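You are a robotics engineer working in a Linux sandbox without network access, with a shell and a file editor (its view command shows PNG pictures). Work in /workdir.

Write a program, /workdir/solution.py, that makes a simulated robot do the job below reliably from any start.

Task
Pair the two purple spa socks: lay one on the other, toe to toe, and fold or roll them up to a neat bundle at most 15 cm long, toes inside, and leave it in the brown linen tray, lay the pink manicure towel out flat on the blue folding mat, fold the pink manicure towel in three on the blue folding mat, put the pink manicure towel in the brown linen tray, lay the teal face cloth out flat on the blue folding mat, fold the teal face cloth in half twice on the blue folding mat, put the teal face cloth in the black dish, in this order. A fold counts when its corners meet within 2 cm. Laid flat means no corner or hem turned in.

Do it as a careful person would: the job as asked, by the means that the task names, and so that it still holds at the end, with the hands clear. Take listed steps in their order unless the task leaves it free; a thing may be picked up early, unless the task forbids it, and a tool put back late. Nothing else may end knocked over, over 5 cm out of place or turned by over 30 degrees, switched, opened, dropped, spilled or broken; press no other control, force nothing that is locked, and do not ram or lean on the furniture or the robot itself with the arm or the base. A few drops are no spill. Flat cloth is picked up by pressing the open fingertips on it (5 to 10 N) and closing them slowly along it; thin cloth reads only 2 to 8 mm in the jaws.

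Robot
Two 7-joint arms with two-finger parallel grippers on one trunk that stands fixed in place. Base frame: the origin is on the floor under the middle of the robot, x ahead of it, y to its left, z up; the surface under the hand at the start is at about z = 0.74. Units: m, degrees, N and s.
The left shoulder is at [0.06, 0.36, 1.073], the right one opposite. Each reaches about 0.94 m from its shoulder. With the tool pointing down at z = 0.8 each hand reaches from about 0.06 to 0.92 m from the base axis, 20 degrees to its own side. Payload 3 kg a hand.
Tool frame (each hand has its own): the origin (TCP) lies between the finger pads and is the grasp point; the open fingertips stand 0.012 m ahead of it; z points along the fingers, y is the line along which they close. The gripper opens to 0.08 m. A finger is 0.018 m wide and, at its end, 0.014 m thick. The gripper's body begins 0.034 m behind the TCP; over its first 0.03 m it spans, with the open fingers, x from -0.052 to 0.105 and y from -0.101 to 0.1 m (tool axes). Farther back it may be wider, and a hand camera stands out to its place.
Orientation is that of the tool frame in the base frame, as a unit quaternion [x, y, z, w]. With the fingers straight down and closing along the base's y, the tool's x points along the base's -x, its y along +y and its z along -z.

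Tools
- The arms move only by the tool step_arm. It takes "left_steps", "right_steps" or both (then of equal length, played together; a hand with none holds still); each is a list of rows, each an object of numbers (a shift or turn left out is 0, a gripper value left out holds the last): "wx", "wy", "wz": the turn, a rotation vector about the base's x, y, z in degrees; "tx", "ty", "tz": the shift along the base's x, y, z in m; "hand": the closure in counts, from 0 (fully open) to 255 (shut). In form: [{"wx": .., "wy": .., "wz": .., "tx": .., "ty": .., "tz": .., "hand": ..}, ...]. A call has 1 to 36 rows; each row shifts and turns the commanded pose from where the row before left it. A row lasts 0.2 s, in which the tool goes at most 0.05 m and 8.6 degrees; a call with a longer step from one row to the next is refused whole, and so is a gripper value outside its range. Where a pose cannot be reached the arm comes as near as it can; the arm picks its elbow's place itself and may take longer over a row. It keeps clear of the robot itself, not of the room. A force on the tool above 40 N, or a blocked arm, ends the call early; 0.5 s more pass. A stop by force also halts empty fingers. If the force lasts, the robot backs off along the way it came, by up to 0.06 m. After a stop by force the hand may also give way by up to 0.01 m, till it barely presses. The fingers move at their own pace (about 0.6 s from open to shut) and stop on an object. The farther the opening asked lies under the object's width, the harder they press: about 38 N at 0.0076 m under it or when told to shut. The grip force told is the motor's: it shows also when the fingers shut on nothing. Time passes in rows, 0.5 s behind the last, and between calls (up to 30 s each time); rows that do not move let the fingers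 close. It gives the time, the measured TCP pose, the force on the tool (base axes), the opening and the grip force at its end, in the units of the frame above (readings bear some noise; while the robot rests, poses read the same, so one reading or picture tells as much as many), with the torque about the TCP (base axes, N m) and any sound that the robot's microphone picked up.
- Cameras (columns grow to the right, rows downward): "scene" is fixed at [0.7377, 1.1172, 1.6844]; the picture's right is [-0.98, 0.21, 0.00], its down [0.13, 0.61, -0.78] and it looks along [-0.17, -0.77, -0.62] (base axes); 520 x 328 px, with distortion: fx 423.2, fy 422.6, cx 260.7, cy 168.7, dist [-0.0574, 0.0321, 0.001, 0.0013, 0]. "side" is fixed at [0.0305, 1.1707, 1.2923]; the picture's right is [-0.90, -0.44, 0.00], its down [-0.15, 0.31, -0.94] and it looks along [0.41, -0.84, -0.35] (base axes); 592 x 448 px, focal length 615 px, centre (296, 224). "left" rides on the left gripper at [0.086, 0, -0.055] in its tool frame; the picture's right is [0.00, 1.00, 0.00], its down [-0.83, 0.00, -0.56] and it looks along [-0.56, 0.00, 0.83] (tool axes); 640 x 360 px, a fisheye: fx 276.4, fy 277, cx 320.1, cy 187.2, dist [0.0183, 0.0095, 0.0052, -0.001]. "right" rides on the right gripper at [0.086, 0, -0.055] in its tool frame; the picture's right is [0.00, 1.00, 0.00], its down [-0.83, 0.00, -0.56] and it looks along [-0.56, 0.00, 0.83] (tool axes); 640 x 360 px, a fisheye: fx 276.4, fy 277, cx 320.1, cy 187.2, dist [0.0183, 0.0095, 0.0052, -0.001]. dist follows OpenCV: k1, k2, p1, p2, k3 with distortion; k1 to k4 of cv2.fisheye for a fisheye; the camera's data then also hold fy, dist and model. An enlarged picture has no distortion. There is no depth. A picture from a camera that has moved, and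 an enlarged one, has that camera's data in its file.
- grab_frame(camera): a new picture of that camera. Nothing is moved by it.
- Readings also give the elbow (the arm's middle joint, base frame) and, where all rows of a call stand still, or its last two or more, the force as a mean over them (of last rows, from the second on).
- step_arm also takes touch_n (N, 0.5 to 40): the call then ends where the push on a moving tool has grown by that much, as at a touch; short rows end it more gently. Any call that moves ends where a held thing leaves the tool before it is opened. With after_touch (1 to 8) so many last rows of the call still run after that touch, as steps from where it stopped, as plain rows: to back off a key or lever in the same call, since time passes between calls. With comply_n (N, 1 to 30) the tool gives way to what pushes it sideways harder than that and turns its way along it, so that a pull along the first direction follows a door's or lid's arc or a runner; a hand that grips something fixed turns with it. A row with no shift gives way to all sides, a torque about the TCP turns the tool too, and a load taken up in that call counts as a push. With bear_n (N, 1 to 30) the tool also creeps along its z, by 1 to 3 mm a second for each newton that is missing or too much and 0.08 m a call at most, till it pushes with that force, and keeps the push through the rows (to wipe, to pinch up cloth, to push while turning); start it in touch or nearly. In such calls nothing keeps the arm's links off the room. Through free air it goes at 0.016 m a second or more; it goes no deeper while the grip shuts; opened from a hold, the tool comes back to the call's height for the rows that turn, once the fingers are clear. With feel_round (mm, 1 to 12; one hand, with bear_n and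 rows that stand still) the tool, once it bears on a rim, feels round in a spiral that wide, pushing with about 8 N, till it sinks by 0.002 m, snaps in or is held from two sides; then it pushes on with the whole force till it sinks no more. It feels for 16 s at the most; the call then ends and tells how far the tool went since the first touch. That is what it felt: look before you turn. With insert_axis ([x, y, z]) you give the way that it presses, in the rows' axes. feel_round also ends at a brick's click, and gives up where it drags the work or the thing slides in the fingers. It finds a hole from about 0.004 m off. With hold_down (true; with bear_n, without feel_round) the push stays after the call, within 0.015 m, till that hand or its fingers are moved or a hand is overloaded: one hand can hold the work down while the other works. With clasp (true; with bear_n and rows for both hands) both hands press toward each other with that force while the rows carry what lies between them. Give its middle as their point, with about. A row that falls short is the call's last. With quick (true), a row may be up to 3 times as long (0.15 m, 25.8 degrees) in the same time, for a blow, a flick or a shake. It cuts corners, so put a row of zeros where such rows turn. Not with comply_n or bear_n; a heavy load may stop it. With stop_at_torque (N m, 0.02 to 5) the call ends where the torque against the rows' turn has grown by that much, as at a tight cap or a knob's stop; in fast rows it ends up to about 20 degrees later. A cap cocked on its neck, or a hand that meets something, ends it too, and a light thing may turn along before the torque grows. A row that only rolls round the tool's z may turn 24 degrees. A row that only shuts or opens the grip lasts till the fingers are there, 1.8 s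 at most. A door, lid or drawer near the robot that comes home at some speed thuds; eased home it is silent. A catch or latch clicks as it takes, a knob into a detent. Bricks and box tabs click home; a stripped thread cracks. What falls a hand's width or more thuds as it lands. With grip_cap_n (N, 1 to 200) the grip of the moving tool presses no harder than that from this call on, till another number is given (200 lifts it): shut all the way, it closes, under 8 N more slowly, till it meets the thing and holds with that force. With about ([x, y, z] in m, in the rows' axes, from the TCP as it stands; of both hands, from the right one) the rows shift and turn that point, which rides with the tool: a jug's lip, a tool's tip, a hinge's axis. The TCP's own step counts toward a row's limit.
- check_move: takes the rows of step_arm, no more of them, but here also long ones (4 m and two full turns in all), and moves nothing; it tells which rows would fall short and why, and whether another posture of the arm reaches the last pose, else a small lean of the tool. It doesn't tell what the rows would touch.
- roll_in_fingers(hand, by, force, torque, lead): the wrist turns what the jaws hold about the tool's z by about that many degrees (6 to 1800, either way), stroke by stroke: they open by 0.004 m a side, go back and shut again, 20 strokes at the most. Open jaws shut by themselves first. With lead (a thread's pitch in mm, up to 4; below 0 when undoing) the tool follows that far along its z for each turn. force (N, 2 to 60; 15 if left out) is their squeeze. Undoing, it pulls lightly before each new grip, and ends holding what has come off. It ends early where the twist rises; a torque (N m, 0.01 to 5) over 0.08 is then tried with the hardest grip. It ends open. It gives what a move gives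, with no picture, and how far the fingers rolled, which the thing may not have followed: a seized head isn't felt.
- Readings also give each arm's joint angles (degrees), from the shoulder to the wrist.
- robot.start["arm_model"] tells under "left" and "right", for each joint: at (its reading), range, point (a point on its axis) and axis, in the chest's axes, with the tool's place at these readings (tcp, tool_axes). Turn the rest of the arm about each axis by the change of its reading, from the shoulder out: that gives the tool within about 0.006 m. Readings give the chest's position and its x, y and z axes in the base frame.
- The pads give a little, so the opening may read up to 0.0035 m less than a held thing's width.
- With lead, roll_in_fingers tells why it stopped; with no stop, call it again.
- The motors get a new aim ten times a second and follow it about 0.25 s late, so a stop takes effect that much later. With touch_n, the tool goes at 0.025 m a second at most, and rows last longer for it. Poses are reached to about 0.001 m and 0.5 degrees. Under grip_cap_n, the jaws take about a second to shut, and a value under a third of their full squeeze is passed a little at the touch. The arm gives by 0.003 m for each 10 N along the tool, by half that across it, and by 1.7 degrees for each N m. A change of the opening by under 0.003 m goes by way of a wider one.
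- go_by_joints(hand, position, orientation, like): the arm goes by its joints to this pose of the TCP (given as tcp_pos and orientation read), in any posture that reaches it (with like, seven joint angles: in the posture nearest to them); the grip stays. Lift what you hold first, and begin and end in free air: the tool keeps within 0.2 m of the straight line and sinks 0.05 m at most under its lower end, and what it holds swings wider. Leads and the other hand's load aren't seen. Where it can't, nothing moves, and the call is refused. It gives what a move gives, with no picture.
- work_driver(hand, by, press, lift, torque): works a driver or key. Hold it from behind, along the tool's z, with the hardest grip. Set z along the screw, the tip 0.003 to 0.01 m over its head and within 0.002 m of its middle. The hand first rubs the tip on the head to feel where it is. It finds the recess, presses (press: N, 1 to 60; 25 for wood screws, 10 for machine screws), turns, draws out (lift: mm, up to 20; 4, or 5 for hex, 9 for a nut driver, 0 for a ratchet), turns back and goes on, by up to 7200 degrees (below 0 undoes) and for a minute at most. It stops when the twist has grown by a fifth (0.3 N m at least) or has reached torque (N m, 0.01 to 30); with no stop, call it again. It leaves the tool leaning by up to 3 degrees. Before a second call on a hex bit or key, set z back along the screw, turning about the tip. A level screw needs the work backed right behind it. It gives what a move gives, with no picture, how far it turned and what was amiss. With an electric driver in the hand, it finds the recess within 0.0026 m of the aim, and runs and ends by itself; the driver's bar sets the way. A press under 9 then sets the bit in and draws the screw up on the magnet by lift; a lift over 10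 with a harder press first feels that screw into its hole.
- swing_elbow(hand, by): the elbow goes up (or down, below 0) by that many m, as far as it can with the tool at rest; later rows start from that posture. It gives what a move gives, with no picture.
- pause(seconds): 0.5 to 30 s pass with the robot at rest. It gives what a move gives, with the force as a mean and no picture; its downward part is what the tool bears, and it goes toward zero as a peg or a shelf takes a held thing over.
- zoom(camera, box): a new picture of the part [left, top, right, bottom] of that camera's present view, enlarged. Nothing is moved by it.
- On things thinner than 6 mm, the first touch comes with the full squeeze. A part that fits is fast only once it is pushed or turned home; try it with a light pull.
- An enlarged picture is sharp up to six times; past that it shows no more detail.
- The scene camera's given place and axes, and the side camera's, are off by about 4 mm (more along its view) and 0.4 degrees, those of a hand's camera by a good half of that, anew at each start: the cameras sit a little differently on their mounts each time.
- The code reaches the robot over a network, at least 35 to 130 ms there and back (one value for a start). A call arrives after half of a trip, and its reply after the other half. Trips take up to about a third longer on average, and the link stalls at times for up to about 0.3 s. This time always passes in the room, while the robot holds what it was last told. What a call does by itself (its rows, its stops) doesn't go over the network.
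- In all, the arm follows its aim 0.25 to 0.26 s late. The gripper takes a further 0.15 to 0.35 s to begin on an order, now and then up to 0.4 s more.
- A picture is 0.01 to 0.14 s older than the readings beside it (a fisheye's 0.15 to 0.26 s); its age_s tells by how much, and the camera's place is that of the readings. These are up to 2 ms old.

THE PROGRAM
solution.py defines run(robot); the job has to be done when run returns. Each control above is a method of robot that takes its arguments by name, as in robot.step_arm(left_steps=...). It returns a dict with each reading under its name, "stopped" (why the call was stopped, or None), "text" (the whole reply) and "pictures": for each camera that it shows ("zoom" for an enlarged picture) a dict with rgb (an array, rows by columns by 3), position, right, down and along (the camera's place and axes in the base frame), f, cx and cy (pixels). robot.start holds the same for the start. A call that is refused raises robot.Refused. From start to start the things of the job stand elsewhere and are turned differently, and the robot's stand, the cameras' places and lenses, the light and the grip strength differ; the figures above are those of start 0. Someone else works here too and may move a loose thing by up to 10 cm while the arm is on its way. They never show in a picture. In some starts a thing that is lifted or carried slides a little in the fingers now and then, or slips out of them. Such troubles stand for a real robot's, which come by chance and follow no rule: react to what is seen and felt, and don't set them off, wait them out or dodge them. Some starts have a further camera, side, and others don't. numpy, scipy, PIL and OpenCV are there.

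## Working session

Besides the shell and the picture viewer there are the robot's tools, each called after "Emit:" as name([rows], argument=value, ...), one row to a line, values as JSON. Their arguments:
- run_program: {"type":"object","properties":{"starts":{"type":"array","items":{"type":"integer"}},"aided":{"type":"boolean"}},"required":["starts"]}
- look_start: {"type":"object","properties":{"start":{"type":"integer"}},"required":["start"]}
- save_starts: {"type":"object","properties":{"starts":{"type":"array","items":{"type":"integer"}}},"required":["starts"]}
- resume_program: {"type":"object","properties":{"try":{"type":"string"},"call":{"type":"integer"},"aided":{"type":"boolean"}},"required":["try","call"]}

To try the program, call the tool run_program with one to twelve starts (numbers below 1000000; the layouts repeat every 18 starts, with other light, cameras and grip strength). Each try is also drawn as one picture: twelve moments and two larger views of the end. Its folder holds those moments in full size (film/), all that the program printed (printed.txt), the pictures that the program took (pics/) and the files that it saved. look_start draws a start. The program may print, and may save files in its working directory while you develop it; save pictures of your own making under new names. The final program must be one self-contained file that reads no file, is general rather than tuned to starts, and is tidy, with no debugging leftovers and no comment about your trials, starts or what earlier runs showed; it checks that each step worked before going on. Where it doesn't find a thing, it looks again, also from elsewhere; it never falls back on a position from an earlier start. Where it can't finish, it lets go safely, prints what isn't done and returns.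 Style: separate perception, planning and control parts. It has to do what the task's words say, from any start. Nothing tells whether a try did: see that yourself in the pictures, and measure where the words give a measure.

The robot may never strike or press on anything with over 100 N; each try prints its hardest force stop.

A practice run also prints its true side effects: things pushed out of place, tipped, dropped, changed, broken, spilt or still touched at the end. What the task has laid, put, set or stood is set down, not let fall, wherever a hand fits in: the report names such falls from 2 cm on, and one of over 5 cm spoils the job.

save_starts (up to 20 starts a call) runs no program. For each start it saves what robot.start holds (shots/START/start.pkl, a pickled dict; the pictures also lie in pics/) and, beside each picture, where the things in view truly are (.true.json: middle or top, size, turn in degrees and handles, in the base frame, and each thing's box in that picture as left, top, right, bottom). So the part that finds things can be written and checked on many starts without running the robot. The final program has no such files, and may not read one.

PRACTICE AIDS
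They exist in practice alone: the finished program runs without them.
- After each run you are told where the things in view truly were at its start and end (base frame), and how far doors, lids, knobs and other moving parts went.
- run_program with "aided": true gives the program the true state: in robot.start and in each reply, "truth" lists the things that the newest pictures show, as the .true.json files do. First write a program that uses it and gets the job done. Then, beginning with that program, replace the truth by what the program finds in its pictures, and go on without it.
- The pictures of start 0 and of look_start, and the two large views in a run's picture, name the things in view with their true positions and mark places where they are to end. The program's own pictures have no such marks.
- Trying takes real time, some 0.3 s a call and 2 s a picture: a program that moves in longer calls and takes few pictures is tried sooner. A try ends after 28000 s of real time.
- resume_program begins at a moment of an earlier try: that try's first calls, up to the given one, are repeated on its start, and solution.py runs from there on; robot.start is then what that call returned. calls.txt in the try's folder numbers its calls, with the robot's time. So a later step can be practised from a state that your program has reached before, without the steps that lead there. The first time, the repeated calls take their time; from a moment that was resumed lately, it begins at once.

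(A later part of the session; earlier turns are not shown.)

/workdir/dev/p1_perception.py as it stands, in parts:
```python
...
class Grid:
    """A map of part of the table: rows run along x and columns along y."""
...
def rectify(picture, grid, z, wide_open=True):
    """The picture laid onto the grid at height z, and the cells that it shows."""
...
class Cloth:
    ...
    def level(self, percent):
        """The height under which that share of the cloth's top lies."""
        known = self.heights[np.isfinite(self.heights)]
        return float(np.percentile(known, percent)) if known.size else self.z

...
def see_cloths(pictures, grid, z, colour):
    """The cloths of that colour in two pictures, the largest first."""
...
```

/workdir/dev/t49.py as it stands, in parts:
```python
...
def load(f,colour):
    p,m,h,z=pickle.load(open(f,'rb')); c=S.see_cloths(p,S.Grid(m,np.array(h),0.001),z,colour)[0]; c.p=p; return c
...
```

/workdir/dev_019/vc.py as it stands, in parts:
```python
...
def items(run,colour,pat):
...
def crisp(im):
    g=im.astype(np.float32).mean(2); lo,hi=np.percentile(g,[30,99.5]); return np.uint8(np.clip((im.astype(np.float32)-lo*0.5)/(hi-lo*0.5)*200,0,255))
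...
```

```bash
cd /workdir/runs; for s in 72 78 85 73 80 86 74 81 87 77 83 88; do echo "== $s"; grep -E "VARIANT|pinch|bundle|STRESS|REFOLD|RESTOW|RECOVERY|SOCKS|OPEN|stopped|unsafe|Error|Unfin" 021_start$s/log.txt | sed -E 's/np.float64//g; s/([0-9]\.[0-9]{4})[0-9]+/\1/g' | awk '/RECOVERY/{print; exit} NR>5||NR==1{print}' | cut -c1-130; done
```

```text
== 72
[0|0s] VARIANT P
[110|661s] pic 5 purple_bundle
[110|661s] bundle 1 0.1207 0.1017 0.1395 0.7798 0.7851
[124|829s] pinch {'left': (0.7622, 0.013, 42.2, 9.1)}
[137|1270s] bundle 1 0.1121 0.1041 0.1248 0.7812 0.7941
[152|1535s] pinch {'right': (0.7607, 0.0147, 42.3, 6.5)}
[170|1870s] bundle 1 0.1132 0.1069 0.1230 0.7895 0.8038
[172|1876s] SOCKS done
[182|2001s] pinch {'right': (0.7643, 0.0137, 41.6, 8.1)}
[195|2194s] bundle 1 0.1185 0.1064 0.1290 0.7887 0.8042
[195|2194s] STRESS True clear 0.029
[195|2194s] OPEN
[207|2390s] pinch {'right': (0.7725, 0.0074, 14.1, 5.5)}
[225|2500s] bundle 1 0.2115 0.1045 0.2105 0.7627 0.7918
[225|2500s] unsafe {'right': (array([ 0.4216, -0.6445,  0.773 ,  5.5993,  0.    ,  6.    ]), 0.3973, [np.False_])}
[229|2510s] pic 13 purple_bundle
[229|2510s] unsafe {'right': (array([ 0.4219, -0.6465,  0.773 ,  5.5993,  0.    ,  6.    ]), 0.3988, [np.False_])}
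[233|2520s] pic 14 purple_bundle
[233|2520s] unsafe {'right': (array([ 0.4219, -0.6463,  0.773 ,  5.5993,  0.    ,  6.    ]), 0.3987, [np.False_])}
[237|2531s] pic 15 purple_bundle
[237|2531s] unsafe {'right': (array([ 0.4217, -0.6466,  0.773 ,  5.5993,  0.    ,  6.    ]), 0.3987, [np.False_])}
[242|2542s] pic 16 purple_bundle
[242|2542s] bundle 1 0.2145 0.1055 0.2134 0.7640 0.7924
[242|2542s] REFOLD False
[242|2542s] RECOVERY
== 78
[0|0s] VARIANT P
[105|686s] pic 5 purple_bundle
[105|686s] bundle 1 0.1227 0.1052 0.1349 0.7758 0.7840
[118|876s] pinch {'left': (0.7623, 0.0157, 38.1, 7.0)}
[135|1151s] bundle 1 0.1241 0.1096 0.1350 0.7694 0.7852
[150|1354s] pinch {'right': (0.7611, 0.0137, 43.5, 8.0)}
[166|1661s] bundle 1 0.1272 0.1134 0.1370 0.7789 0.7937
[169|1668s] SOCKS done
[179|1805s] pinch {'right': (0.7651, 0.0133, 42.4, 7.0)}
[192|1993s] bundle 1 0.1263 0.1139 0.1403 0.7781 0.7924
[192|1993s] STRESS True clear 0.026
[192|1993s] RECOVERY
== 85
[0|0s] VARIANT P
[112|637s] pic 5 purple_bundle
[112|637s] bundle 1 0.1215 0.1142 0.1336 0.7780 0.7834
[126|786s] pinch {'left': (0.7632, 0.0123, 35.4, 8.2)}
[140|1041s] bundle 1 0.1292 0.1134 0.1342 0.7767 0.7907
[156|1230s] pinch {'right': (0.7618, 0.015, 35.8, 7.0)}
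[174|1602s] bundle 1 0.1273 0.1135 0.1380 0.7610 0.7971
[176|1609s] SOCKS done
[187|1785s] pinch {'right': (0.7643, 0.0147, 34.0, 7.9)}
[200|1991s] bundle 1 0.1292 0.1132 0.1409 0.7760 0.7857
[200|1991s] STRESS True clear 0.027
[200|1991s] RECOVERY
== 73
[0|0s] VARIANT Q
[105|624s] pic 5 purple_bundle
[105|624s] bundle 1 0.1182 0.1048 0.1382 0.7756 0.7795
[117|796s] pinch {'left': (0.7598, 0.0189, 27.8, 7.2)}
[135|1126s] bundle 1 0.1099 0.1018 0.1258 0.7780 0.7825
[147|1230s] pinch {'right': (0.7593, 0.0209, 28.5, 7.3)}
[163|1600s] bundle 1 0.1158 0.0886 0.1241 0.7916 0.7958
[165|1605s] SOCKS done
[174|1696s] stopped: stopped in row 7 (right hand): the force on the tool passed its limit at 40 N (the readings are from after th
[176|1748s] pinch {'right': (0.7631, 0.0199, 27.3, 0.8)}
[187|1921s] bundle 1 0.1178 0.0925 0.1257 0.7894 0.7946
[187|1921s] STRESS True clear 0.033
[187|1921s] RECOVERY
== 80
[0|0s] VARIANT Q
[116|702s] pic 5 purple_bundle
[116|702s] bundle 1 0.1255 0.1014 0.1442 0.7836 0.7938
[129|854s] pinch {'left': (0.7607, 0.0184, 32.5, 7.8)}
[142|1161s] bundle 1 0.1155 0.1019 0.1291 0.7878 0.7928
[155|1295s] pinch {'right': (0.7619, 0.0192, 34.4, 7.8)}
[176|1719s] bundle 1 0.1785 0.1038 0.1846 0.7707 0.7830
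[185|1849s] pinch {'right': (0.7662, 0.0081, 31.7, 6.6)}
[194|1926s] pic 10 purple_bundle
[194|1926s] bundle 1 0.1222 0.1078 0.1322 0.7990 0.8066
[196|1933s] SOCKS done
[207|2070s] pinch {'right': (0.7634, 0.0166, 34.2, 7.8)}
[219|2257s] bundle 1 0.1349 0.0952 0.1428 0.7913 0.8058
[219|2257s] STRESS True clear 0.026
[219|2257s] RECOVERY
== 86
[0|0s] VARIANT Q
[103|702s] pic 5 purple_bundle
[103|702s] bundle 1 0.1238 0.1036 0.1332 0.7784 0.7817
[116|1050s] pinch {'left': (0.7612, 0.0171, 37.2, 7.4)}
[133|1558s] bundle 1 0.1173 0.1124 0.1311 0.7798 0.7906
[147|1719s] pinch {'right': (0.7594, 0.0186, 41.4, 8.1)}
[162|2017s] bundle 1 0.1166 0.1039 0.1320 0.7882 0.7940
[164|2022s] SOCKS done
[174|2131s] pinch {'right': (0.7634, 0.019, 41.1, 10.0)}
[186|2356s] bundle 1 0.1275 0.0961 0.1334 0.7897 0.7962
[186|2356s] STRESS True clear 0.021
[186|2356s] OPEN
[198|2495s] pinch {'right': (0.7777, 0.0096, 41.5, 2.8)}
[214|2649s] bundle 1 0.1249 0.1159 0.1345 0.7935 0.7984
[214|2649s] RECOVERY
== 74
[0|0s] VARIANT R
[108|636s] pic 5 purple_bundle
[108|636s] bundle 1 0.1200 0.1079 0.1407 0.7824 0.7932
[122|794s] pinch {'left': (0.7621, 0.0208, 43.4, 7.6)}
[136|1147s] bundle 1 0.1099 0.1029 0.1285 0.7835 0.7924
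[151|1338s] pinch {'right': (0.7624, 0.019, 44.6, 7.1)}
[169|1709s] bundle 1 0.1201 0.1063 0.1343 0.8131 0.8180
[171|1715s] SOCKS done
[182|1894s] pinch {'right': (0.7676, 0.0162, 39.8, 6.4)}
[194|2086s] bundle 1 0.1874 0.1130 0.1908 0.7867 0.8068
[194|2086s] STRESS False clear 0.026
[202|2168s] pinch {'right': (0.7652, 0.0093, 44.9, 8.0)}
[214|2255s] pic 12 purple_bundle
[214|2255s] bundle 1 0.1226 0.1180 0.1349 0.8025 0.8100
[214|2255s] REFOLD True
[217|2266s] RESTOW True
[226|2385s] pinch {'right': (0.7815, 0.0151, 27.3, 10.0)}
[237|2553s] bundle 1 0.1217 0.1209 0.1370 0.8097 0.8180
[237|2553s] STRESS True clear 0.013
[248|2683s] pinch {'right': (0.7626, 0.0142, 36.5, 6.6)}
[260|2845s] bundle 1 0.1363 0.1201 0.1353 0.8103 0.8180
[260|2845s] STRESS True clear 0.024
[270|2950s] pinch {'right': (0.7667, 0.0166, 41.7, 5.6)}
[281|3097s] bundle 1 0.1939 0.1175 0.1932 0.7913 0.8046
[281|3097s] STRESS False clear 0.020
[281|3097s] RECOVERY
== 81
[0|0s] VARIANT R
[104|668s] pic 5 purple_bundle
[104|668s] bundle 1 0.1257 0.1031 0.1399 0.7749 0.7779
[117|835s] pinch {'left': (0.7633, 0.0215, 26.2, 7.1)}
[133|1137s] bundle 1 0.1129 0.0924 0.1237 0.7865 0.7932
[148|1335s] pinch {'right': (0.7619, 0.021, 25.9, 7.1)}
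[170|1700s] bundle 1 0.1767 0.0998 0.1924 0.7647 0.7871
[178|1798s] pinch {'right': (0.7627, 0.0084, 25.3, 6.7)}
[190|1875s] pic 10 purple_bundle
[190|1875s] bundle 1 0.12 0.1099 0.1346 0.7832 0.7913
[193|1881s] SOCKS done
[205|2039s] pinch {'right': (0.7643, 0.0187, 26.2, 6.1)}
[222|2272s] bundle 1 0.1760 0.1109 0.1866 0.7649 0.7791
[222|2272s] STRESS False clear 0.022
[232|2387s] pinch {'right': (0.7634, 0.0083, 24.5, 7.6)}
[241|2465s] pic 13 purple_bundle
[241|2465s] bundle 1 0.1330 0.1029 0.1369 0.7894 0.8022
[241|2465s] REFOLD True
[243|2471s] RESTOW True
[255|2592s] pinch {'right': (0.7642, 0.0137, 25.4, 6.3)}
[272|2766s] bundle 1 0.1607 0.1166 0.1671 0.7656 0.7898
[272|2766s] STRESS False clear 0.003
[272|2766s] RECOVERY
== 87
[0|0s] VARIANT R
[110|633s] pic 5 purple_bundle
[110|633s] bundle 1 0.1263 0.1028 0.1434 0.7763 0.7824
[123|779s] pinch {'left': (0.7625, 0.0201, 35.2, 6.9)}
[136|1074s] bundle 1 0.1139 0.1049 0.1280 0.7812 0.7885
[151|1223s] pinch {'right': (0.7653, 0.0192, 34.9, 7.1)}
[171|1745s] bundle 1 0.1861 0.1033 0.1847 0.7664 0.7809
[179|1816s] pinch {'right': (0.7633, 0.0096, 35.1, 7.8)}
[187|1894s] pic 10 purple_bundle
[187|1894s] bundle 1 0.1115 0.1109 0.1248 0.7864 0.8077
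[190|1900s] SOCKS done
[201|2066s] pinch {'right': (0.7653, 0.017, 33.4, 5.6)}
[218|2312s] bundle 1 0.1880 0.1068 0.1864 0.7656 0.7774
[218|2312s] STRESS False clear 0.028
[227|2399s] pinch {'right': (0.7627, 0.01, 34.0, 8.1)}
[236|2466s] pic 13 purple_bundle
[236|2466s] bundle 1 0.1141 0.1101 0.1264 0.7880 0.8105
[236|2466s] REFOLD True
[239|2472s] RESTOW True
[251|2606s] pinch {'right': (0.7649, 0.0161, 35.5, 7.4)}
[268|2805s] bundle 1 0.1894 0.1071 0.1878 0.7661 0.7780
[268|2805s] STRESS False clear 0.025
[268|2805s] RECOVERY
== 77
[0|0s] VARIANT S
[115|664s] pinch {'left': (0.7592, 0.009, 26.3, 7.4)}
[125|764s] pic 6 purple_bundle
[125|764s] bundle 1 0.1228 0.1131 0.1420 0.7747 0.7864
[138|951s] pinch {'left': (0.7641, 0.0121, 30.8, 8.5)}
[151|1160s] bundle 1 0.1203 0.1116 0.1404 0.7697 0.7814
[166|1454s] pinch {'right': (0.7626, 0.0126, 28.7, 9.2)}
[183|1920s] bundle 1 0.1240 0.1154 0.1432 0.7752 0.7872
[186|1926s] SOCKS done
[196|2073s] pinch {'right': (0.7667, 0.0124, 29.4, 7.7)}
[209|2239s] bundle 1 0.1260 0.1171 0.1435 0.7762 0.7931
[209|2239s] STRESS True clear 0.028
[209|2239s] OPEN
[221|2428s] pinch {'right': (0.7712, 0.0074, 13.6, 5.0)}
[235|2504s] bundle 1 0.2128 0.1074 0.2123 0.7648 0.7890
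[235|2504s] unsafe {'right': (array([ 0.3577, -0.5763,  0.773 ,  0.    ,  0.    ,  6.    ]), 0.3063, [np.False_])}
[239|2514s] pic 14 purple_bundle
[239|2514s] unsafe {'right': (array([ 0.3576, -0.5775,  0.773 ,  0.    ,  0.    ,  6.    ]), 0.3069, [np.False_])}
[243|2526s] pic 15 purple_bundle
[243|2526s] unsafe {'right': (array([ 0.3576, -0.5774,  0.773 ,  0.    ,  0.    ,  6.    ]), 0.3068, [np.False_])}
[247|2537s] pic 16 purple_bundle
[247|2537s] unsafe {'right': (array([ 0.3578, -0.578 ,  0.773 ,  0.    ,  0.    ,  6.    ]), 0.3073, [np.False_])}
[251|2547s] pic 17 purple_bundle
[251|2547s] bundle 1 0.2128 0.1089 0.2123 0.7640 0.7887
[251|2547s] REFOLD False
[251|2547s] RECOVERY
== 83
[0|0s] VARIANT S
[111|650s] pic 5 purple_bundle
[111|650s] bundle 1 0.1185 0.0996 0.1325 0.7781 0.7853
[124|795s] pinch {'left': (0.7635, 0.0149, 26.6, 8.7)}
[136|1032s] bundle 1 0.1190 0.1159 0.1344 0.7760 0.7842
[149|1188s] pinch {'right': (0.7627, 0.0166, 27.2, 7.5)}
[167|1558s] bundle 1 0.1183 0.1120 0.1334 0.7787 0.7952
[170|1565s] SOCKS done
[179|1713s] pinch {'right': (0.7652, 0.0137, 28.0, 8.6)}
[191|1909s] bundle 1 0.1247 0.1141 0.1392 0.7796 0.7939
[191|1909s] STRESS True clear 0.028
[191|1909s] RECOVERY
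== 88
[0|0s] VARIANT S
[111|631s] pic 5 purple_bundle
[111|631s] bundle 1 0.1276 0.1011 0.1378 0.7750 0.7844
[124|797s] pinch {'left': (0.7625, 0.0131, 27.5, 9.1)}
[137|1052s] bundle 1 0.1324 0.1061 0.1419 0.7727 0.7836
[152|1216s] pinch {'right': (0.7616, 0.0148, 28.2, 8.4)}
[169|1580s] bundle 1 0.1280 0.1069 0.1405 0.7777 0.7856
[172|1588s] SOCKS done
[182|1754s] pinch {'right': (0.7657, 0.0157, 25.3, 8.4)}
[194|1939s] bundle 1 0.1250 0.1093 0.1383 0.7766 0.7908
[194|1939s] STRESS True clear 0.029
[194|1939s] RECOVERY
```

```bash
cd /workdir/dev; cat vc.py; cat mont2.py
```

```text
import sys,glob,pickle,re,numpy as np,cv2
sys.path.insert(0,'/workdir'); import solution as S
S.note=lambda *a:None
def items(run,colour,pat):
    import os
    ds=sorted(glob.glob(run+'/d*_*.pkl')); ds=[d for d in ds if re.search(r'_(pink|teal|purple).pkl',d)]; out=[]; k=-1
    for l in open(run+'/log.txt'):
        if l.strip().endswith('cut off'): k+=1
        m=re.search(r'pic (\d+) (pink|teal|purple)_(\w+)',l)
        if m:
            k+=1
            if m.group(2)==colour and re.search(pat,m.group(3)): out.append((ds[k],m.group(1)+m.group(3)))
    return out
def crisp(im):
    g=im.astype(np.float32).mean(2); lo,hi=np.percentile(g,[30,99.5]); return np.uint8(np.clip((im.astype(np.float32)-lo*0.5)/(hi-lo*0.5)*200,0,255))
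if __name__=='__main__':
    colour,pat,half,px,cols=sys.argv[2],sys.argv[3],float(sys.argv[4]),int(sys.argv[5]),int(sys.argv[6]); ims=[]
    for run in sorted(sum((glob.glob('/workdir/runs/'+g) for g in sys.argv[1].split(',')),[]),key=lambda d:(d.split('_')[0],int(re.findall(r'start(\d+)',d)[0]))):
        for f,lab in items(run,colour,pat):
            p,m,h,z=pickle.load(open(f,'rb')); c=S.see_cloths(p,S.Grid(m,np.array(h),0.001),z,colour)
            if not c or c[0].shape.length>2*half: continue
            g=S.Grid(c[0].shape.centre,half,2*half/px); im=crisp(S.rectify(p[0],g,c[0].level(30))[0]); n=int(0.02/g.cell)
            cv2.line(im,(4,px-22),(4+n,px-22),(255,255,0),2); cv2.putText(im,re.findall(r'start(\d+)',run)[0]+' '+lab,(3,px-5),0,0.45,(255,255,0),1); ims.append(im)
    ims+=[ims[0]*0]*(-len(ims)%cols); a=np.vstack([np.hstack(ims[i:i+cols]) for i in range(0,len(ims),cols)]); cv2.imwrite('/workdir/v/a.png',a[...,::-1]); print(a.shape)
import sys,glob,re,cv2,numpy as np
px,C=int(sys.argv[3]),int(sys.argv[4]); ims=[]; lim=int(sys.argv[5]) if len(sys.argv)>5 else 999
for run in sorted(sum((glob.glob('/workdir/runs/'+g) for g in sys.argv[1].split(',')),[])):
    fs=[f for f in sorted(glob.glob(run+'/m*.png')) if re.search(sys.argv[2],f.split('/')[-1])][:lim]
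    for f in fs:
        im=cv2.imread(f); s=px/max(im.shape[:2]); im=cv2.resize(im,None,fx=s,fy=s,interpolation=cv2.INTER_AREA); o=np.zeros((px,px,3),np.uint8); o[:im.shape[0],:im.shape[1]]=im[:px,:px]
        cv2.putText(o,run.split('start')[1]+' '+re.sub('pink_|teal_|purple_','',f.split('/')[-1][1:-4]),(3,px-5),0,0.45,(0,255,255),1); ims.append(o)
ims+=[ims[0]*0]*(-len(ims)%C); cv2.imwrite('/workdir/v/a.png',np.vstack([np.hstack(ims[i:i+C]) for i in range(0,len(ims),C)]))
```

```bash
cd /workdir/dev; cat > /tmp/cat.py <<'EOF'
import sys,cv2,numpy as np
a=[cv2.imread(f) for f in sys.argv[1:]]; w=max(i.shape[1] for i in a)
cv2.imwrite('/workdir/v/a.png',np.vstack([np.pad(i,((0,0),(0,w-i.shape[1]),(0,0))) for i in a]))
EOF
python3 - <<'EOF'
import sys,glob,pickle,re,numpy as np,cv2
sys.argv=['x']; sys.path.insert(0,'/workdir/dev'); from vc import *
rows=[]
for s in (72,78,85,77,83,88):
    run='/workdir/runs/021_start%d'%s; it=items(run,'purple','bundle|moved|stress')[:4]; ims=[]
    for f,lab in it:
        p,m,h,z=pickle.load(open(f,'rb')); c=S.see_cloths(p,S.Grid(m,np.array(h),0.001),z,'purple')
        px=260; g=S.Grid(c[0].shape.centre,0.095,0.19/px); im=crisp(S.rectify(p[0],g,c[0].level(30))[0]); cv2.putText(im,'%d %s'%(s,lab),(3,px-5),0,0.45,(255,255,0),1); ims.append(im[:px,:px])
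    for f in sorted(glob.glob(run+'/m*_carried.png'))[:2]: ims.append(cv2.resize(cv2.imread(f)[...,::-1],(px,px)))
    rows.append(np.hstack(ims))
cv2.imwrite('/workdir/v/a.png',np.vstack(rows)[...,::-1])
EOF
```

```text
(no output)
```

View /workdir/v/a.png

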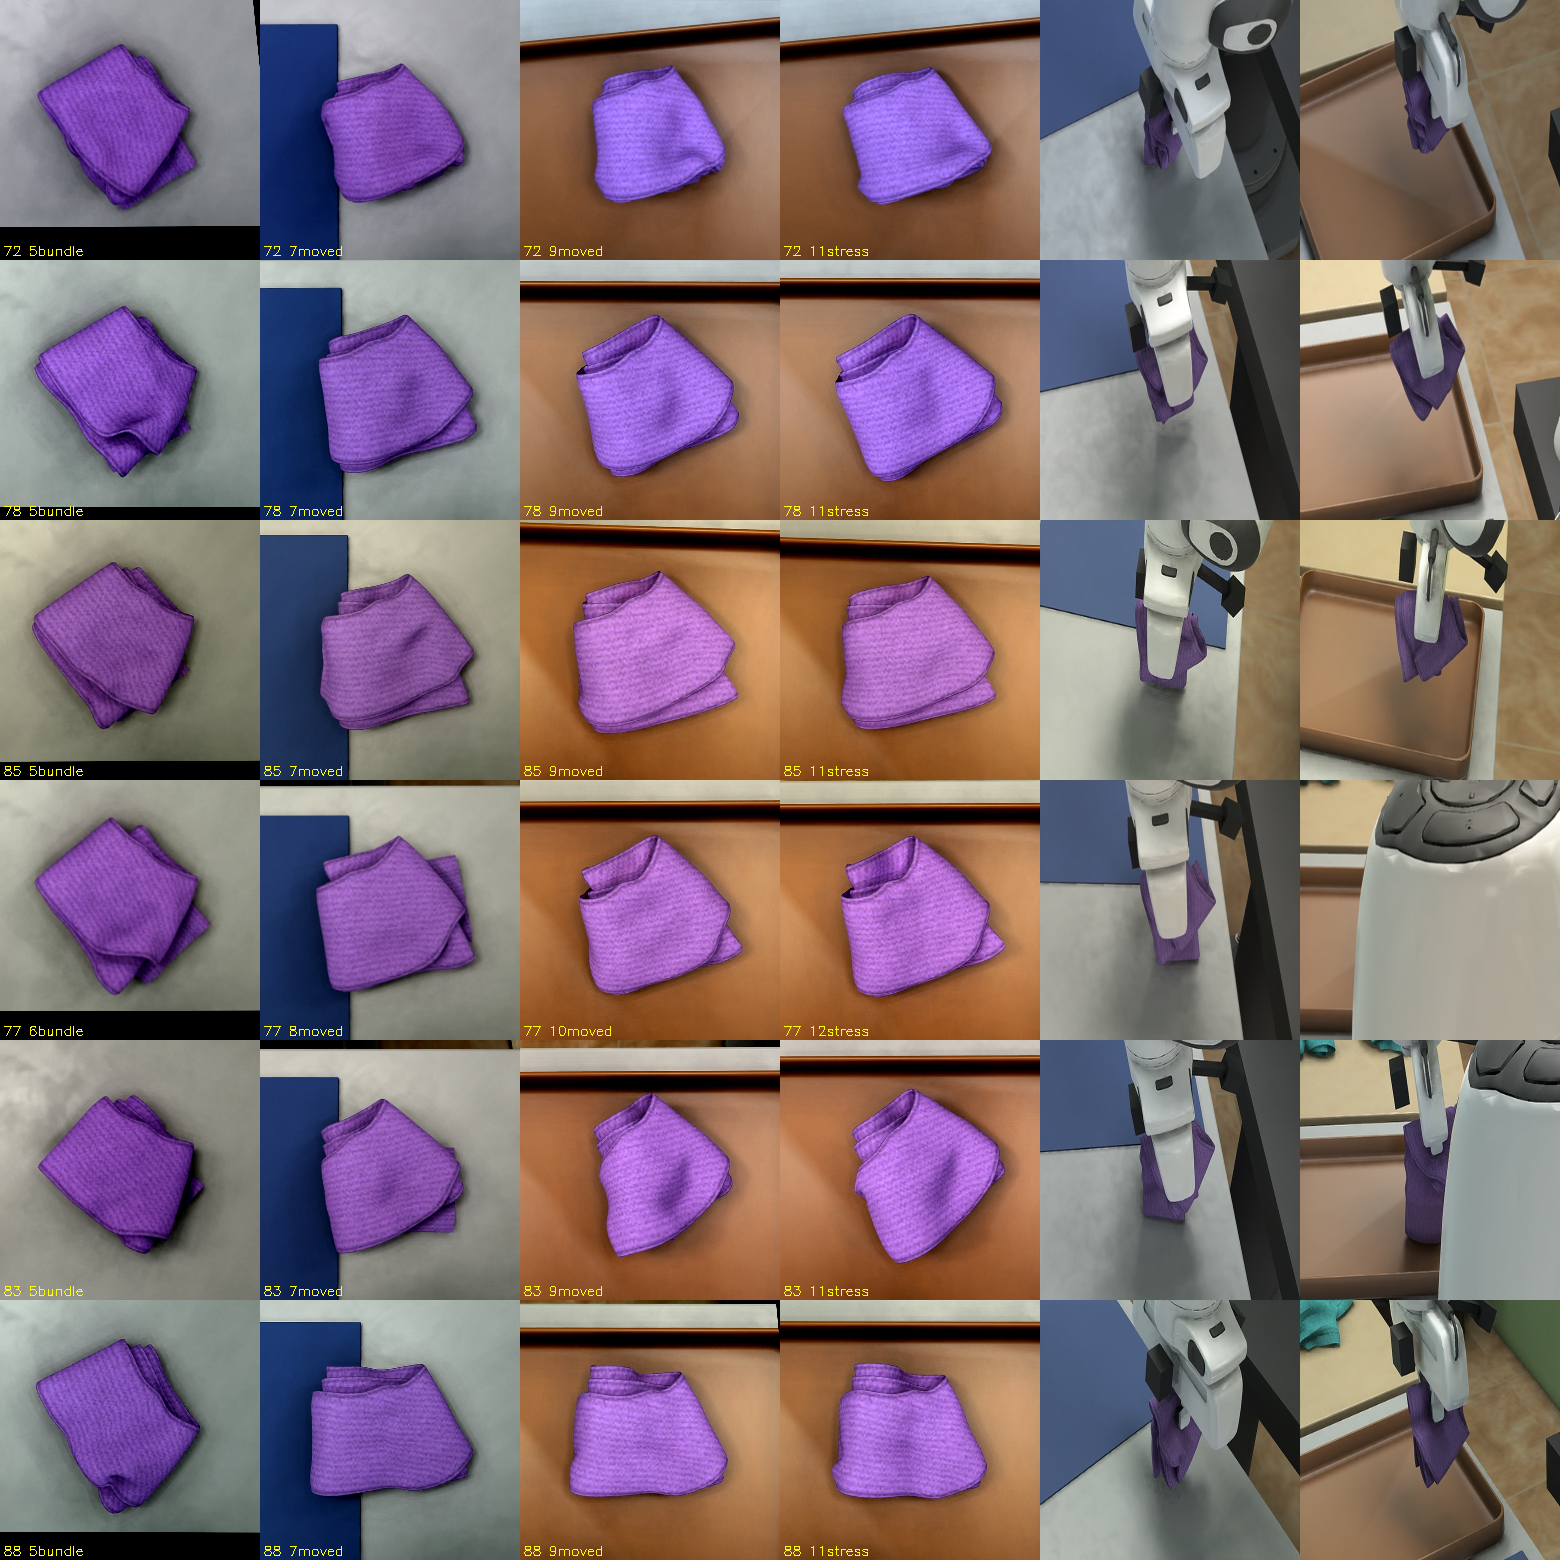

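```bash
cd /workdir/runs; for s in 72 78 85 73 80 86 74 81 87 77 83 88; do echo "== $s"; grep -E "pinch|socks|loose|trail out|skip|half|bundle 1|bundle 2|STRESS|REFOLD|RESTOW|RECOVERY|SOCKS|stopped|unsafe|Error|Unfin|lag|joints" 021_start$s/log.txt | sed -E 's/np.float64//g; s/([0-9]\.[0-9]{3})[0-9]+/\1/g; s/\|[0-9]+s//; s/pinch \{.(l|r)[a-z]+.: \([0-9.]+, ([0-9.]+).*/p\1 \2/; s/trail out (l|r)[a-z]+/T\1/; s/: the force on the tool.*//; s/ +/ /g' | awk '/RECOVERY/{f=1} f' | cut -c1-90 | sed -E 's/^\[[0-9]+\] //' | tr '\n' ';' ; echo; done
```

```text
== 72
RECOVERY;socks [(0.017, 0.764)] 0;loose None;Tr [ 0.421 -0.539 ] 2.5 1 [0.481 0.12 ];pr 0.005;socks [(0.026, 0.761)] 0;loose None;Tl [ 0.494 -0.116] 7.0 -114 [0.381 0.47 ];pl 0.004;socks [(0.032, 0.749)] 1;loose None;pl 0.005;by joints left [-0.1, 8.2, -9.2, 94.7, -2.3, 99.3, -9.3] 0.005;pic 20 purple_half;half 0.222 0.112;pl 0.008;bundle 1 0.117 0.116 0.149 0.774 0.782;pl 0.012;by joints left [26.9, -0.5, -15.0, 137.7, 4.8, 64.7, 8.8] 0.001;bundle 1 0.124 0.115 0.149 0.772 0.786;pr 0.013;by joints right [-33.0, 0.6, 18.1, 136.5, -6.5, 64.4, -10.7] 0.003;bundle 1 0.127 0.122 0.148 0.779 0.792;SOCKS done again;pr 0.014; while stress(socks,eyes): pass; tag('stress'); socks.watch(); ok=socks.is_bundle(); note('STRESS',ok,'clear %.3f'%eyes.fi; if time.time()-_D['t0']>V.get('wall',4000): raise Unfinished('time cap');<run_path>.Unfinished: time cap;
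== 78
RECOVERY;socks [(0.011, 0.776)] 0;loose None;Tr [ 0.352 -0.427] 2.5 3 [0.430 0.118];pr 0.003;socks [(0.024, 0.759)] 0;loose None;Tl [0.433 0.083] 2.5 109 [0.355 0.468];pl 0.008;socks [(0.023, 0.755)] 0;loose None;Tl [0.435 0.404] 2.5 -166 [0.355 0.328];pl 0.004;by joints left [11.8, -2.1, -8.2, 105.4, 1.0, 98.4, 3.4] 0.0;socks [(0.027, 0.753)] 0;loose None;Tl [0.596 0.341 ] 7.0 163 [0.355 0.468];pl 0.003;socks [(0.029, 0.754)] 0;loose None;Tl [0.616 0.451] 7.0 -162 [0.355 0.328];pl 0.004;by joints left [6.2, 4.5, -6.9, 97.7, 0.3, 100.2, -0.8] 0.003;socks [(0.034, 0.753)] 0;loose None;Tl [0.352 0.321] 7.0 10 [0.355 0.468];pl 0.003;socks [(0.032, 0.755)] 0;loose None;Tl [0.362 0.474] 7.0 14 [0.355 0.328];pl 0.003;socks [(0.032, 0.752)] 0;loose None;Tl [0.363 0.338] 7.0 9 [0.355 0.468];pl 0.003;by joints left [-2.6, 7.5, -6.4, 94.3, -2.6, 99.7, -9.2] 0.003;socks [(0.018, 0.751), (0.014, 0.754)] 1;loose 0.014;Tl [0.643 0.304 ] 7.0 -75 [0.355 0.328];pl 0.003;by joints left [7.4, -1.6, -13.0, 105.5, -2.3, 98.1, -5.5] 0.003;socks [(0.021, 0.749), (0.018, 0.751)] 1;loose 0.021;Tl [0.591 0.331] 7.0 -153 [0.355 0.328];pl 0.003;by joints left [4.1, -2.2, -9.4, 107.4, -2.5, 96.8, -4.9] 0.0;socks [(0.020, 0.751), (0.018, 0.753)] 1;loose 0.020;Tl [0.586 0.339] 7.0 -163 [0.355 0.328];pl 0.003;by joints left [8.0, -2.2, -12.6, 106.6, -2.0, 97.3, -4.1] 0.0;socks [(0.020, 0.751), (0.018, 0.753)] 1;loose 0.020;Tl [0.589 0.332] 7.0 -163 [0.355 0.328];pl 0.003;by joints left [14.5, -2.0, -19.7, 106.4, -2.5, 97.6, -4.8] 0.0;socks [(0.019, 0.751), (0.018, 0.752)] 1;loose 0.019;Tl [0.591 0.333] 7.0 -155 [0.355 0.328];pl 0.003; note('RECOVERY'); eyes.locate(SOCKS); socks.perform(); note('SOCKS done again'); if time.time()-_D['t0']>V.get('wall',4000): raise Unfinished('time cap');<run_path>.Unfinished: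 time cap;
== 85
RECOVERY;socks [(0.011, 0.775)] 0;loose None;Tr [ 0.407 -0.535] 2.5 18 [0.481 0.067];pr 0.006;socks [(0.024, 0.756)] 0;loose None;Tl [0.474 0.032] 2.5 110 [0.381 0.417];pl 0.007;socks [(0.023, 0.756)] 0;loose None;Tl [0.457 0.386] 2.5 -153 [0.381 0.277];pl 0.006;socks [(0.027, 0.757)] 1;loose None;pl 0.006;pic 16 purple_half;half 0.198 0.124;pl 0.008;bundle 1 0.152 0.113 0.155 0.777 0.796;socks [(0.012, 0.781)] 0;loose None;Tl [0.656 0.285] 2.5 -68 [0.381 0.417];pl 0.002;socks [(0.010, 0.763), (0.010, 0.766)] 0;loose None;Tl [0.475 0.398 ] 2.5 177 [0.381 0.417];pl 0.007;by joints left [-1.1, 9.1, 0.5, 91.8, -0.5, 101.1, -0.3] 0.0;socks [(0.019, 0.749), (0.011, 0.768)] 1;loose 0.010;Tl [0.699 0.282] 7.0 -137 [0.381 0.277];pl 0.005;socks [(0.019, 0.750), (0.016, 0.757)] 1;loose 0.016;Tl [0.370 0.269] 7.0 -20 [0.381 0.277];pl 0.005;socks [(0.019, 0.748), (0.016, 0.754)] 1;loose 0.016;Tl [0.387 0.266] 7.0 -14 [0.381 0.277];pl 0.008;socks [(0.019, 0.747), (0.015, 0.754)] 1;loose 0.015;Tl [0.509 0.230] 7.0 -178 [0.381 0.277];pl 0.003; note('RECOVERY'); eyes.locate(SOCKS); socks.perform(); note('SOCKS done again'); if time.time()-_D['t0']>V.get('wall',4000): raise Unfinished('time cap');<run_path>.Unfinished: time cap;
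== 73
RECOVERY;socks [(0.009, 0.790)] 0;loose None;Tr [ 0.352 -0.428 ] 2.5 -88 [0.427 0.121];pr 0.005;socks [(0.019, 0.769)] 0;loose None;Tl [0.429 0.082] 2.5 76 [0.355 0.471];pl 0.007;socks [(0.016, 0.751), (0.016, 0.76)] 0;loose None;Tl [0.426 0.031 ] 2.5 -37 [0.355 0.331];pl 0.006;by joints left [13.9, -1.3, -17.9, 104.5, -2.0, 98.9, -4.2] 0.001;socks [(0.022, 0.747), (0.016, 0.752)] 0;loose None;Tl [0.446 0.489] 2.5 157 [0.355 0.471];pl 0.003;socks [(0.024, 0.746), (0.022, 0.747)] 1;loose 0.021;Tl [0.579 0.391] 7.0 -26 [0.355 0.331];pl 0.004;socks [(0.025, 0.745), (0.024, 0.746)] 2;pl 0.003;socks [(0.034, 0.749)] 0;loose 0.008;pl 0.003;by joints left [-2.2, -2.2, -0.7, 111.4, -1.0, 92.6, -2.9] 0.001;socks [(0.033, 0.751)] 1;loose 0.001;pl 0.005;pic 20 purple_half;half 0.200 0.121;pl 0.008;bundle 1 0.137 0.104 0.144 0.774 0.791;stopped: stopped in row 8 (left hand);pl 0.02;bundle 1 0.135 0.097 0.145 0.779 0.789;pr 0.018;bundle 1 0.136 0.103 0.145 0.792 0.805;SOCKS done again;stopped: stopped in row 10 (right hand);pr 0.015; while stress(socks,eyes): pass; tag('stress'); socks.watch(); ok=socks.is_bundle(); note('STRESS',ok,'clear %.3f'%eyes.fi; if time.time()-_D['t0']>V.get('wall',4000): raise Unfinished('time cap');<run_path>.Unfinished: time cap;
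== 80
RECOVERY;socks [(0.009, 0.790)] 0;loose None;Tr [ 0.357 -0.350] 2.5 -70 [0.429 0.169];pr 0.004;socks [(0.014, 0.758), (0.009, 0.779)] 0;loose None;Tr [ 0.385 -0.320] 2.5 83 [0.429 0.169];pr 0.002;socks [(0.022, 0.765)] 0;loose None;Tl [0.437 0.035] 2.5 -107 [0.355 0.519];pl 0.003;socks [(0.023, 0.748), (0.011, 0.770)] 1;loose 0.011;Tl [0.544 0.151] 7.0 -140 [0.355 0.379];pl 0.006;by joints left [-3.9, -2.7, -6.3, 107.7, -4.0, 97.0, -9.8] 0.001;socks [(0.022, 0.747), (0.014, 0.753)] 1;loose 0.014;Tl [0.35 0.365] 7.0 -13 [0.355 0.379];pl 0.008;by joints left [-9.3, -4.0, 1.8, 108.0, -2.4, 97.9, -7.2] 0.002;socks [(0.022, 0.747), (0.016, 0.75)] 1;loose 0.016;Tl [0.341 0.346] 7.0 -57 [0.355 0.379];pl 0.005;by joints left [-7.9, -4.1, 0.6, 108.2, -2.7, 98.2, -7.2] 0.0;socks [(0.022, 0.749), (0.017, 0.752)] 1;loose 0.017;Tl [0.344 0.377] 7.0 -42 [0.355 0.379];pl 0.005;by joints left [-7.6, -2.9, -2.9, 107.9, -4.0, 96.6, -10.3] 0.002;socks [(0.022, 0.75), (0.015, 0.760)] 1;loose 0.015;Tl [0.324 0.369] 7.0 -34 [0.355 0.379];pl 0.003;by joints left [-4.4, -2.0, -6.8, 106.5, -4.2, 97.3, -10.9] 0.0;socks [(0.022, 0.748), (0.015, 0.755)] 1;loose 0.015;skip left [0.320 0.375];Tl [0.523 0.372] 7.0 -174 [0.355 0.379];pl 0.003;by joints left [-3.5, -1.0, -6.7, 104.7, -4.0, 98.1, -10.2] 0.002;socks [(0.044, 0.747)] 0;loose 0.021;Tl [0.360 0.393] 7.0 -172 [0.355 0.379];pl 0.008;by joints left [-1.9, -2.9, -8.9, 106.6, -4.0, 97.6, -10.4] 0.002;socks [(0.022, 0.747), (0.015, 0.757)] 1;loose 0.015;skip left [0.336 0.370];skip left [0.334 0.370];skip left [0.335 0.370];Tl [0.539 0.355] 7.0 -167 [0.355 0.379];pl 0.004; note('RECOVERY'); eyes.locate(SOCKS); socks.perform(); note('SOCKS done again'); if time.time()-_D['t0']>V.get('wall',4000): raise Unfinished('time cap');<run_path>.Unfinished: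 time cap;
== 86
RECOVERY;socks [(0.009, 0.794)] 0;loose None;skip right [ 0.365 -0.572];skip right [ 0.365 -0.572];skip right [ 0.367 -0.571];skip right [ 0.366 -0.573 ];Tr [ 0.374 -0.531] 2.5 -173 [0.430 0.115];pr 0.003;socks [(0.022, 0.761)] 0;loose None;Tl [0.429 0.090] 2.5 71 [0.355 0.465];pl 0.004;socks [(0.024, 0.754)] 0;loose None;Tl [0.379 0.481] 2.5 -4 [0.355 0.325];pl 0.006;by joints left [5.5, -6.9, -3.5, 121.2, 0.3, 87.8, 2.0] 0.001;socks [(0.022, 0.759)] 0;loose None;Tl [0.513 0.331] 7.0 -166 [0.355 0.465];pl 0.004;socks [(0.027, 0.754)] 1;loose None;pl 0.007;by joints left [-0.9, 1.6, -11.7, 107.7, -4.9, 92.3, -12.1] 0.002;pic 18 purple_half;half 0.198 0.114;pl 0.007;bundle 1 0.128 0.110 0.137 0.781 0.790;pl 0.013; note('RECOVERY'); eyes.locate(SOCKS); socks.perform(); note('SOCKS done again'); if time.time()-_D['t0']>V.get('wall',4000): raise Unfinished('time cap');<run_path>.Unfinished: time cap;
== 74
RECOVERY;socks [(0.016, 0.792)] 0;loose None;Tr [ 0.397 -0.325] 2.5 -4 [0.478 0.169];pr 0.000;socks [(0.016, 0.792)] 0;loose None;Tr [ 0.397 -0.326] 2.5 -4 [0.478 0.169];pr 0.000;socks [(0.016, 0.792)] 0;loose None;Tr [ 0.379 -0.370] 2.5 179 [0.478 0.169];pr 0.000;socks [(0.017, 0.790)] 0;loose None;Tr [ 0.379 -0.369] 2.5 158 [0.478 0.169];pr 0.0;socks [(0.017, 0.790)] 0;loose None;Tr [ 0.393 -0.324] 2.5 2 [0.478 0.169];pr 0.000;socks [(0.017, 0.790)] 0;loose None;Tr [ 0.392 -0.325] 2.5 0 [0.478 0.169];pr 0.0;socks [(0.017, 0.789)] 0;loose None;Tr [ 0.393 -0.323] 2.5 5 [0.478 0.169];pr 0.0;socks [(0.017, 0.79)] 0;loose None;Tr [ 0.393 -0.324 ] 2.5 5 [0.478 0.169];pr 0.0;socks [(0.017, 0.791)] 0;loose None;Tr [ 0.379 -0.369] 2.5 158 [0.478 0.169];pr 0.000;socks [(0.017, 0.791)] 0;loose None;Tr [ 0.379 -0.369] 2.5 158 [0.478 0.169];pr 0.0;socks [(0.017, 0.791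)] 0;loose None;Tr [ 0.391 -0.324] 2.5 5 [0.478 0.169];pr 0.0;socks [(0.017, 0.790)] 0;loose None;Tr [ 0.391 -0.324] 2.5 4 [0.478 0.169];pr 0.0;socks [(0.017, 0.792)] 0;loose None;Tr [ 0.391 -0.324] 2.5 9 [0.478 0.169];pr 0.0;socks [(0.017, 0.791)] 0;loose None;Tr [ 0.378 -0.369 ] 2.5 175 [0.478 0.169];pr 0.0;socks [(0.018, 0.789)] 0;loose None;Tr [ 0.378 -0.364] 2.5 170 [0.478 0.169];pr 0.0;socks [(0.018, 0.788)] 0;loose None;Tr [ 0.388 -0.320] 2.5 13 [0.478 0.169];pr 0.0;socks [(0.018, 0.789)] 0;loose None;Tr [ 0.378 -0.364] 2.5 171 [0.478 0.169];pr 0.0; note('RECOVERY'); eyes.locate(SOCKS); socks.perform(); note('SOCKS done again'); if time.time()-_D['t0']>V.get('wall',4000): raise Unfinished('time cap');<run_path>.Unfinished: time cap;
== 81
RECOVERY;socks [(0.013, 0.765)] 0;loose None;Tr [ 0.332 -0.420] 2.5 19 [0.429 0.118];pr 0.008;stopped: stopped in row 3 (right hand);socks [(0.014, 0.765)] 0;loose None;Tr [ 0.327 -0.429] 2.5 19 [0.429 0.118];stopped: stopped in row 5 (right hand);pr 0.007;stopped: stopped in row 2 (right hand);stopped: stopped in row 2 (right hand); note('RECOVERY'); eyes.locate(SOCKS); socks.perform(); note('SOCKS done again'); if time.time()-_D['t0']>V.get('wall',4000): raise Unfinished('time cap');<run_path>.Unfinished: time cap;
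== 87
RECOVERY;by joints right [0.2, 0.6, -16.4, 137.0, -6.8, 63.7, -12.1] 0.0;socks [(0.015, 0.766)] 0;loose None;Tr [ 0.406 -0.461] 2.5 19 [0.48 0.066];pr 0.006;socks [(0.022, 0.757)] 0;loose None;Tl [ 0.418 -0.118] 7.0 -59 [0.38 0.416];pl 0.005;socks [(0.029, 0.752)] 1;loose None;pl 0.007;by joints left [1.3, 5.6, -10.1, 98.9, -2.2, 97.2, -8.6] 0.004;pic 19 purple_half;half 0.232 0.106;pl 0.008;bundle 1 0.121 0.108 0.137 0.774 0.781;pl 0.020;bundle 1 0.121 0.117 0.139 0.779 0.785;pr 0.018; note('RECOVERY'); eyes.locate(SOCKS); socks.perform(); note('SOCKS done again'); if time.time()-_D['t0']>V.get('wall',4000): raise Unfinished('time cap');<run_path>.Unfinished: time cap;
== 77
RECOVERY;socks [(0.017, 0.765)] 0;loose None;Tr [ 0.353 -0.476] 2.5 -16 [0.430 0.117 ];pr 0.004;socks [(0.012, 0.753), (0.011, 0.753)] 0;loose None;Tl [0.440 0.059] 2.5 104 [0.355 0.467];pl 0.003; note('RECOVERY'); eyes.locate(SOCKS); socks.perform(); note('SOCKS done again'); raise Unfinished("the " + thing.name + " could not be seen");<run_path>.Unfinished: the purple spa socks could not be seen;
== 83
RECOVERY;socks [(0.010, 0.783)] 0;loose None;Tr [ 0.349 -0.429] 2.5 -114 [0.426 0.117];pr 0.004;socks [(0.021, 0.765)] 0;loose None;Tl [0.434 0.070] 2.5 155 [0.355 0.467];pl 0.006;socks [(0.020, 0.758)] 0;loose None;Tl [0.493 0.438] 2.5 -173 [0.355 0.327];pl 0.008;by joints left [1.1, -3.6, 1.5, 107.5, 1.2, 98.1, 2.8] 0.001;socks [(0.030, 0.752)] 0;loose None;Tl [0.574 0.379] 7.0 143 [0.355 0.467];pl 0.003;socks [(0.047, 0.746)] 0;loose None;Tl [0.595 0.420] 7.0 136 [0.355 0.467];pl 0.003;socks [(0.023, 0.747), (0.022, 0.746)] 0;loose None;Tl [0.566 0.355 ] 7.0 144 [0.355 0.327];pl 0.007;socks [(0.043, 0.747)] 0;loose None;Tl [0.588 0.485] 7.0 152 [0.355 0.467];pl 0.003;by joints left [48.0, 0.2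, -52.9, 103.2, -1.5, 98.4, -4.6] 0.002;socks [(0.024, 0.751), (0.02, 0.751)] 0;loose None;Tl [0.553 0.308] 7.0 -162 [0.355 0.327];pl 0.004;socks [(0.046, 0.747)] 0;loose None;Tl [0.357 0.332] 7.0 18 [0.355 0.327];pl 0.004;socks [(0.039, 0.747)] 0;loose None;Tl [0.344 0.337] 7.0 -11 [0.355 0.327];pl 0.004;by joints left [7.1, -0.9, -12.1, 104.5, -1.7, 98.1, -4.7] 0.001;socks [(0.024, 0.746), (0.017, 0.752)] 0;loose None;Tl [0.341 0.319 ] 7.0 -1 [0.355 0.327];pl 0.004;socks [(0.024, 0.747), (0.020, 0.748)] 0;loose None;Tl [0.552 0.368] 7.0 143 [0.355 0.327];pl 0.005;socks [(0.024, 0.749), (0.022, 0.748)] 1;loose 0.023;Tl [0.576 0.409] 7.0 48 [0.355 0.467];pl 0.004; note('RECOVERY'); eyes.locate(SOCKS); socks.perform(); note('SOCKS done again'); if time.time()-_D['t0']>V.get('wall',4000): raise Unfinished('time cap');<run_path>.Unfinished: time cap;
== 88
RECOVERY;socks [(0.010, 0.778)] 0;loose None;Tr [ 0.401 -0.482] 2.5 24 [0.478 0.069 ];pr 0.005;socks [(0.024, 0.761)] 0;loose None;Tl [0.480 0.050] 2.5 113 [0.378 0.419 ];pl 0.007;socks [(0.022, 0.759)] 0;loose None;Tl [0.456 0.394] 2.5 -143 [0.378 0.279 ];pl 0.005;socks [(0.025, 0.759)] 1;loose None;pl 0.005;pic 16 purple_half;half 0.173 0.141;socks [(0.016, 0.768)] 0;loose None;Tl [0.567 0.291] 2.5 -139 [0.378 0.419 ];pl 0.003;socks [(0.026, 0.760)] 0;loose None;Tl [0.374 0.441] 7.0 21 [0.378 0.279 ];pl 0.003;socks [(0.027, 0.756)] 0;loose None;Tl [0.369 0.285] 7.0 20 [0.378 0.419 ];pl 0.003;socks [(0.030, 0.754)] 0;loose None;Tl [0.373 0.423] 7.0 -16 [0.378 0.279 ];pl 0.004;socks [(0.032, 0.751)] 0;loose None;Tl [0.372 0.268] 7.0 -7 [0.378 0.419 ];pl 0.004;socks [(0.032, 0.752)] 0;loose None;Tl [0.386 0.404] 7.0 -21 [0.378 0.279 ];pl 0.004;socks [(0.035, 0.754)] 0;loose None;Tl [0.372 0.269] 7.0 -6 [0.378 0.419 ];pl 0.004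;socks [(0.037, 0.749)] 0;loose None;Tl [0.623 0.383] 7.0 148 [0.378 0.279 ];pl 0.004;socks [(0.030, 0.757)] 0;loose None;Tl [0.376 0.283] 7.0 14 [0.378 0.419 ];pl 0.005; note('RECOVERY'); eyes.locate(SOCKS); socks.perform(); note('SOCKS done again'); if time.time()-_D['t0']>V.get('wall',4000): raise Unfinished('time cap');<run_path>.Unfinished: time cap;
```

```bash
cd /workdir/dev; python3 - <<'EOF'
import glob,re,cv2,numpy as np
rows=[]
for s in (72,78,85,73,80,86,74,81,87,77,83,88):
    run='/workdir/runs/021_start%d'%s; L=open(run+'/log.txt').read().split('RECOVERY')[1]
    fs=['%s/m%03d_%s.png'%(run,int(n),t) for n,t in re.findall(r'pic (\d+) (purple_\w+)',L)][:13]; ims=[]; px=140
    for f in fs:
        im=cv2.imread(f); k=px/max(im.shape[:2]); im=cv2.resize(im,None,fx=k,fy=k,interpolation=cv2.INTER_AREA); o=np.zeros((px,px,3),np.uint8); o[:im.shape[0],:im.shape[1]]=im[:px,:px]
        cv2.putText(o,'%d %s'%(s,f.split('/m')[-1][1:3]+f.split('_')[-1][:4]),(3,px-5),0,0.4,(0,255,255),1); ims.append(o)
    rows.append(np.hstack(ims+[ims[0]*0]*(13-len(ims))))
cv2.imwrite('/workdir/v/a.png',np.vstack(rows))
EOF
```

```text
(no output)
```

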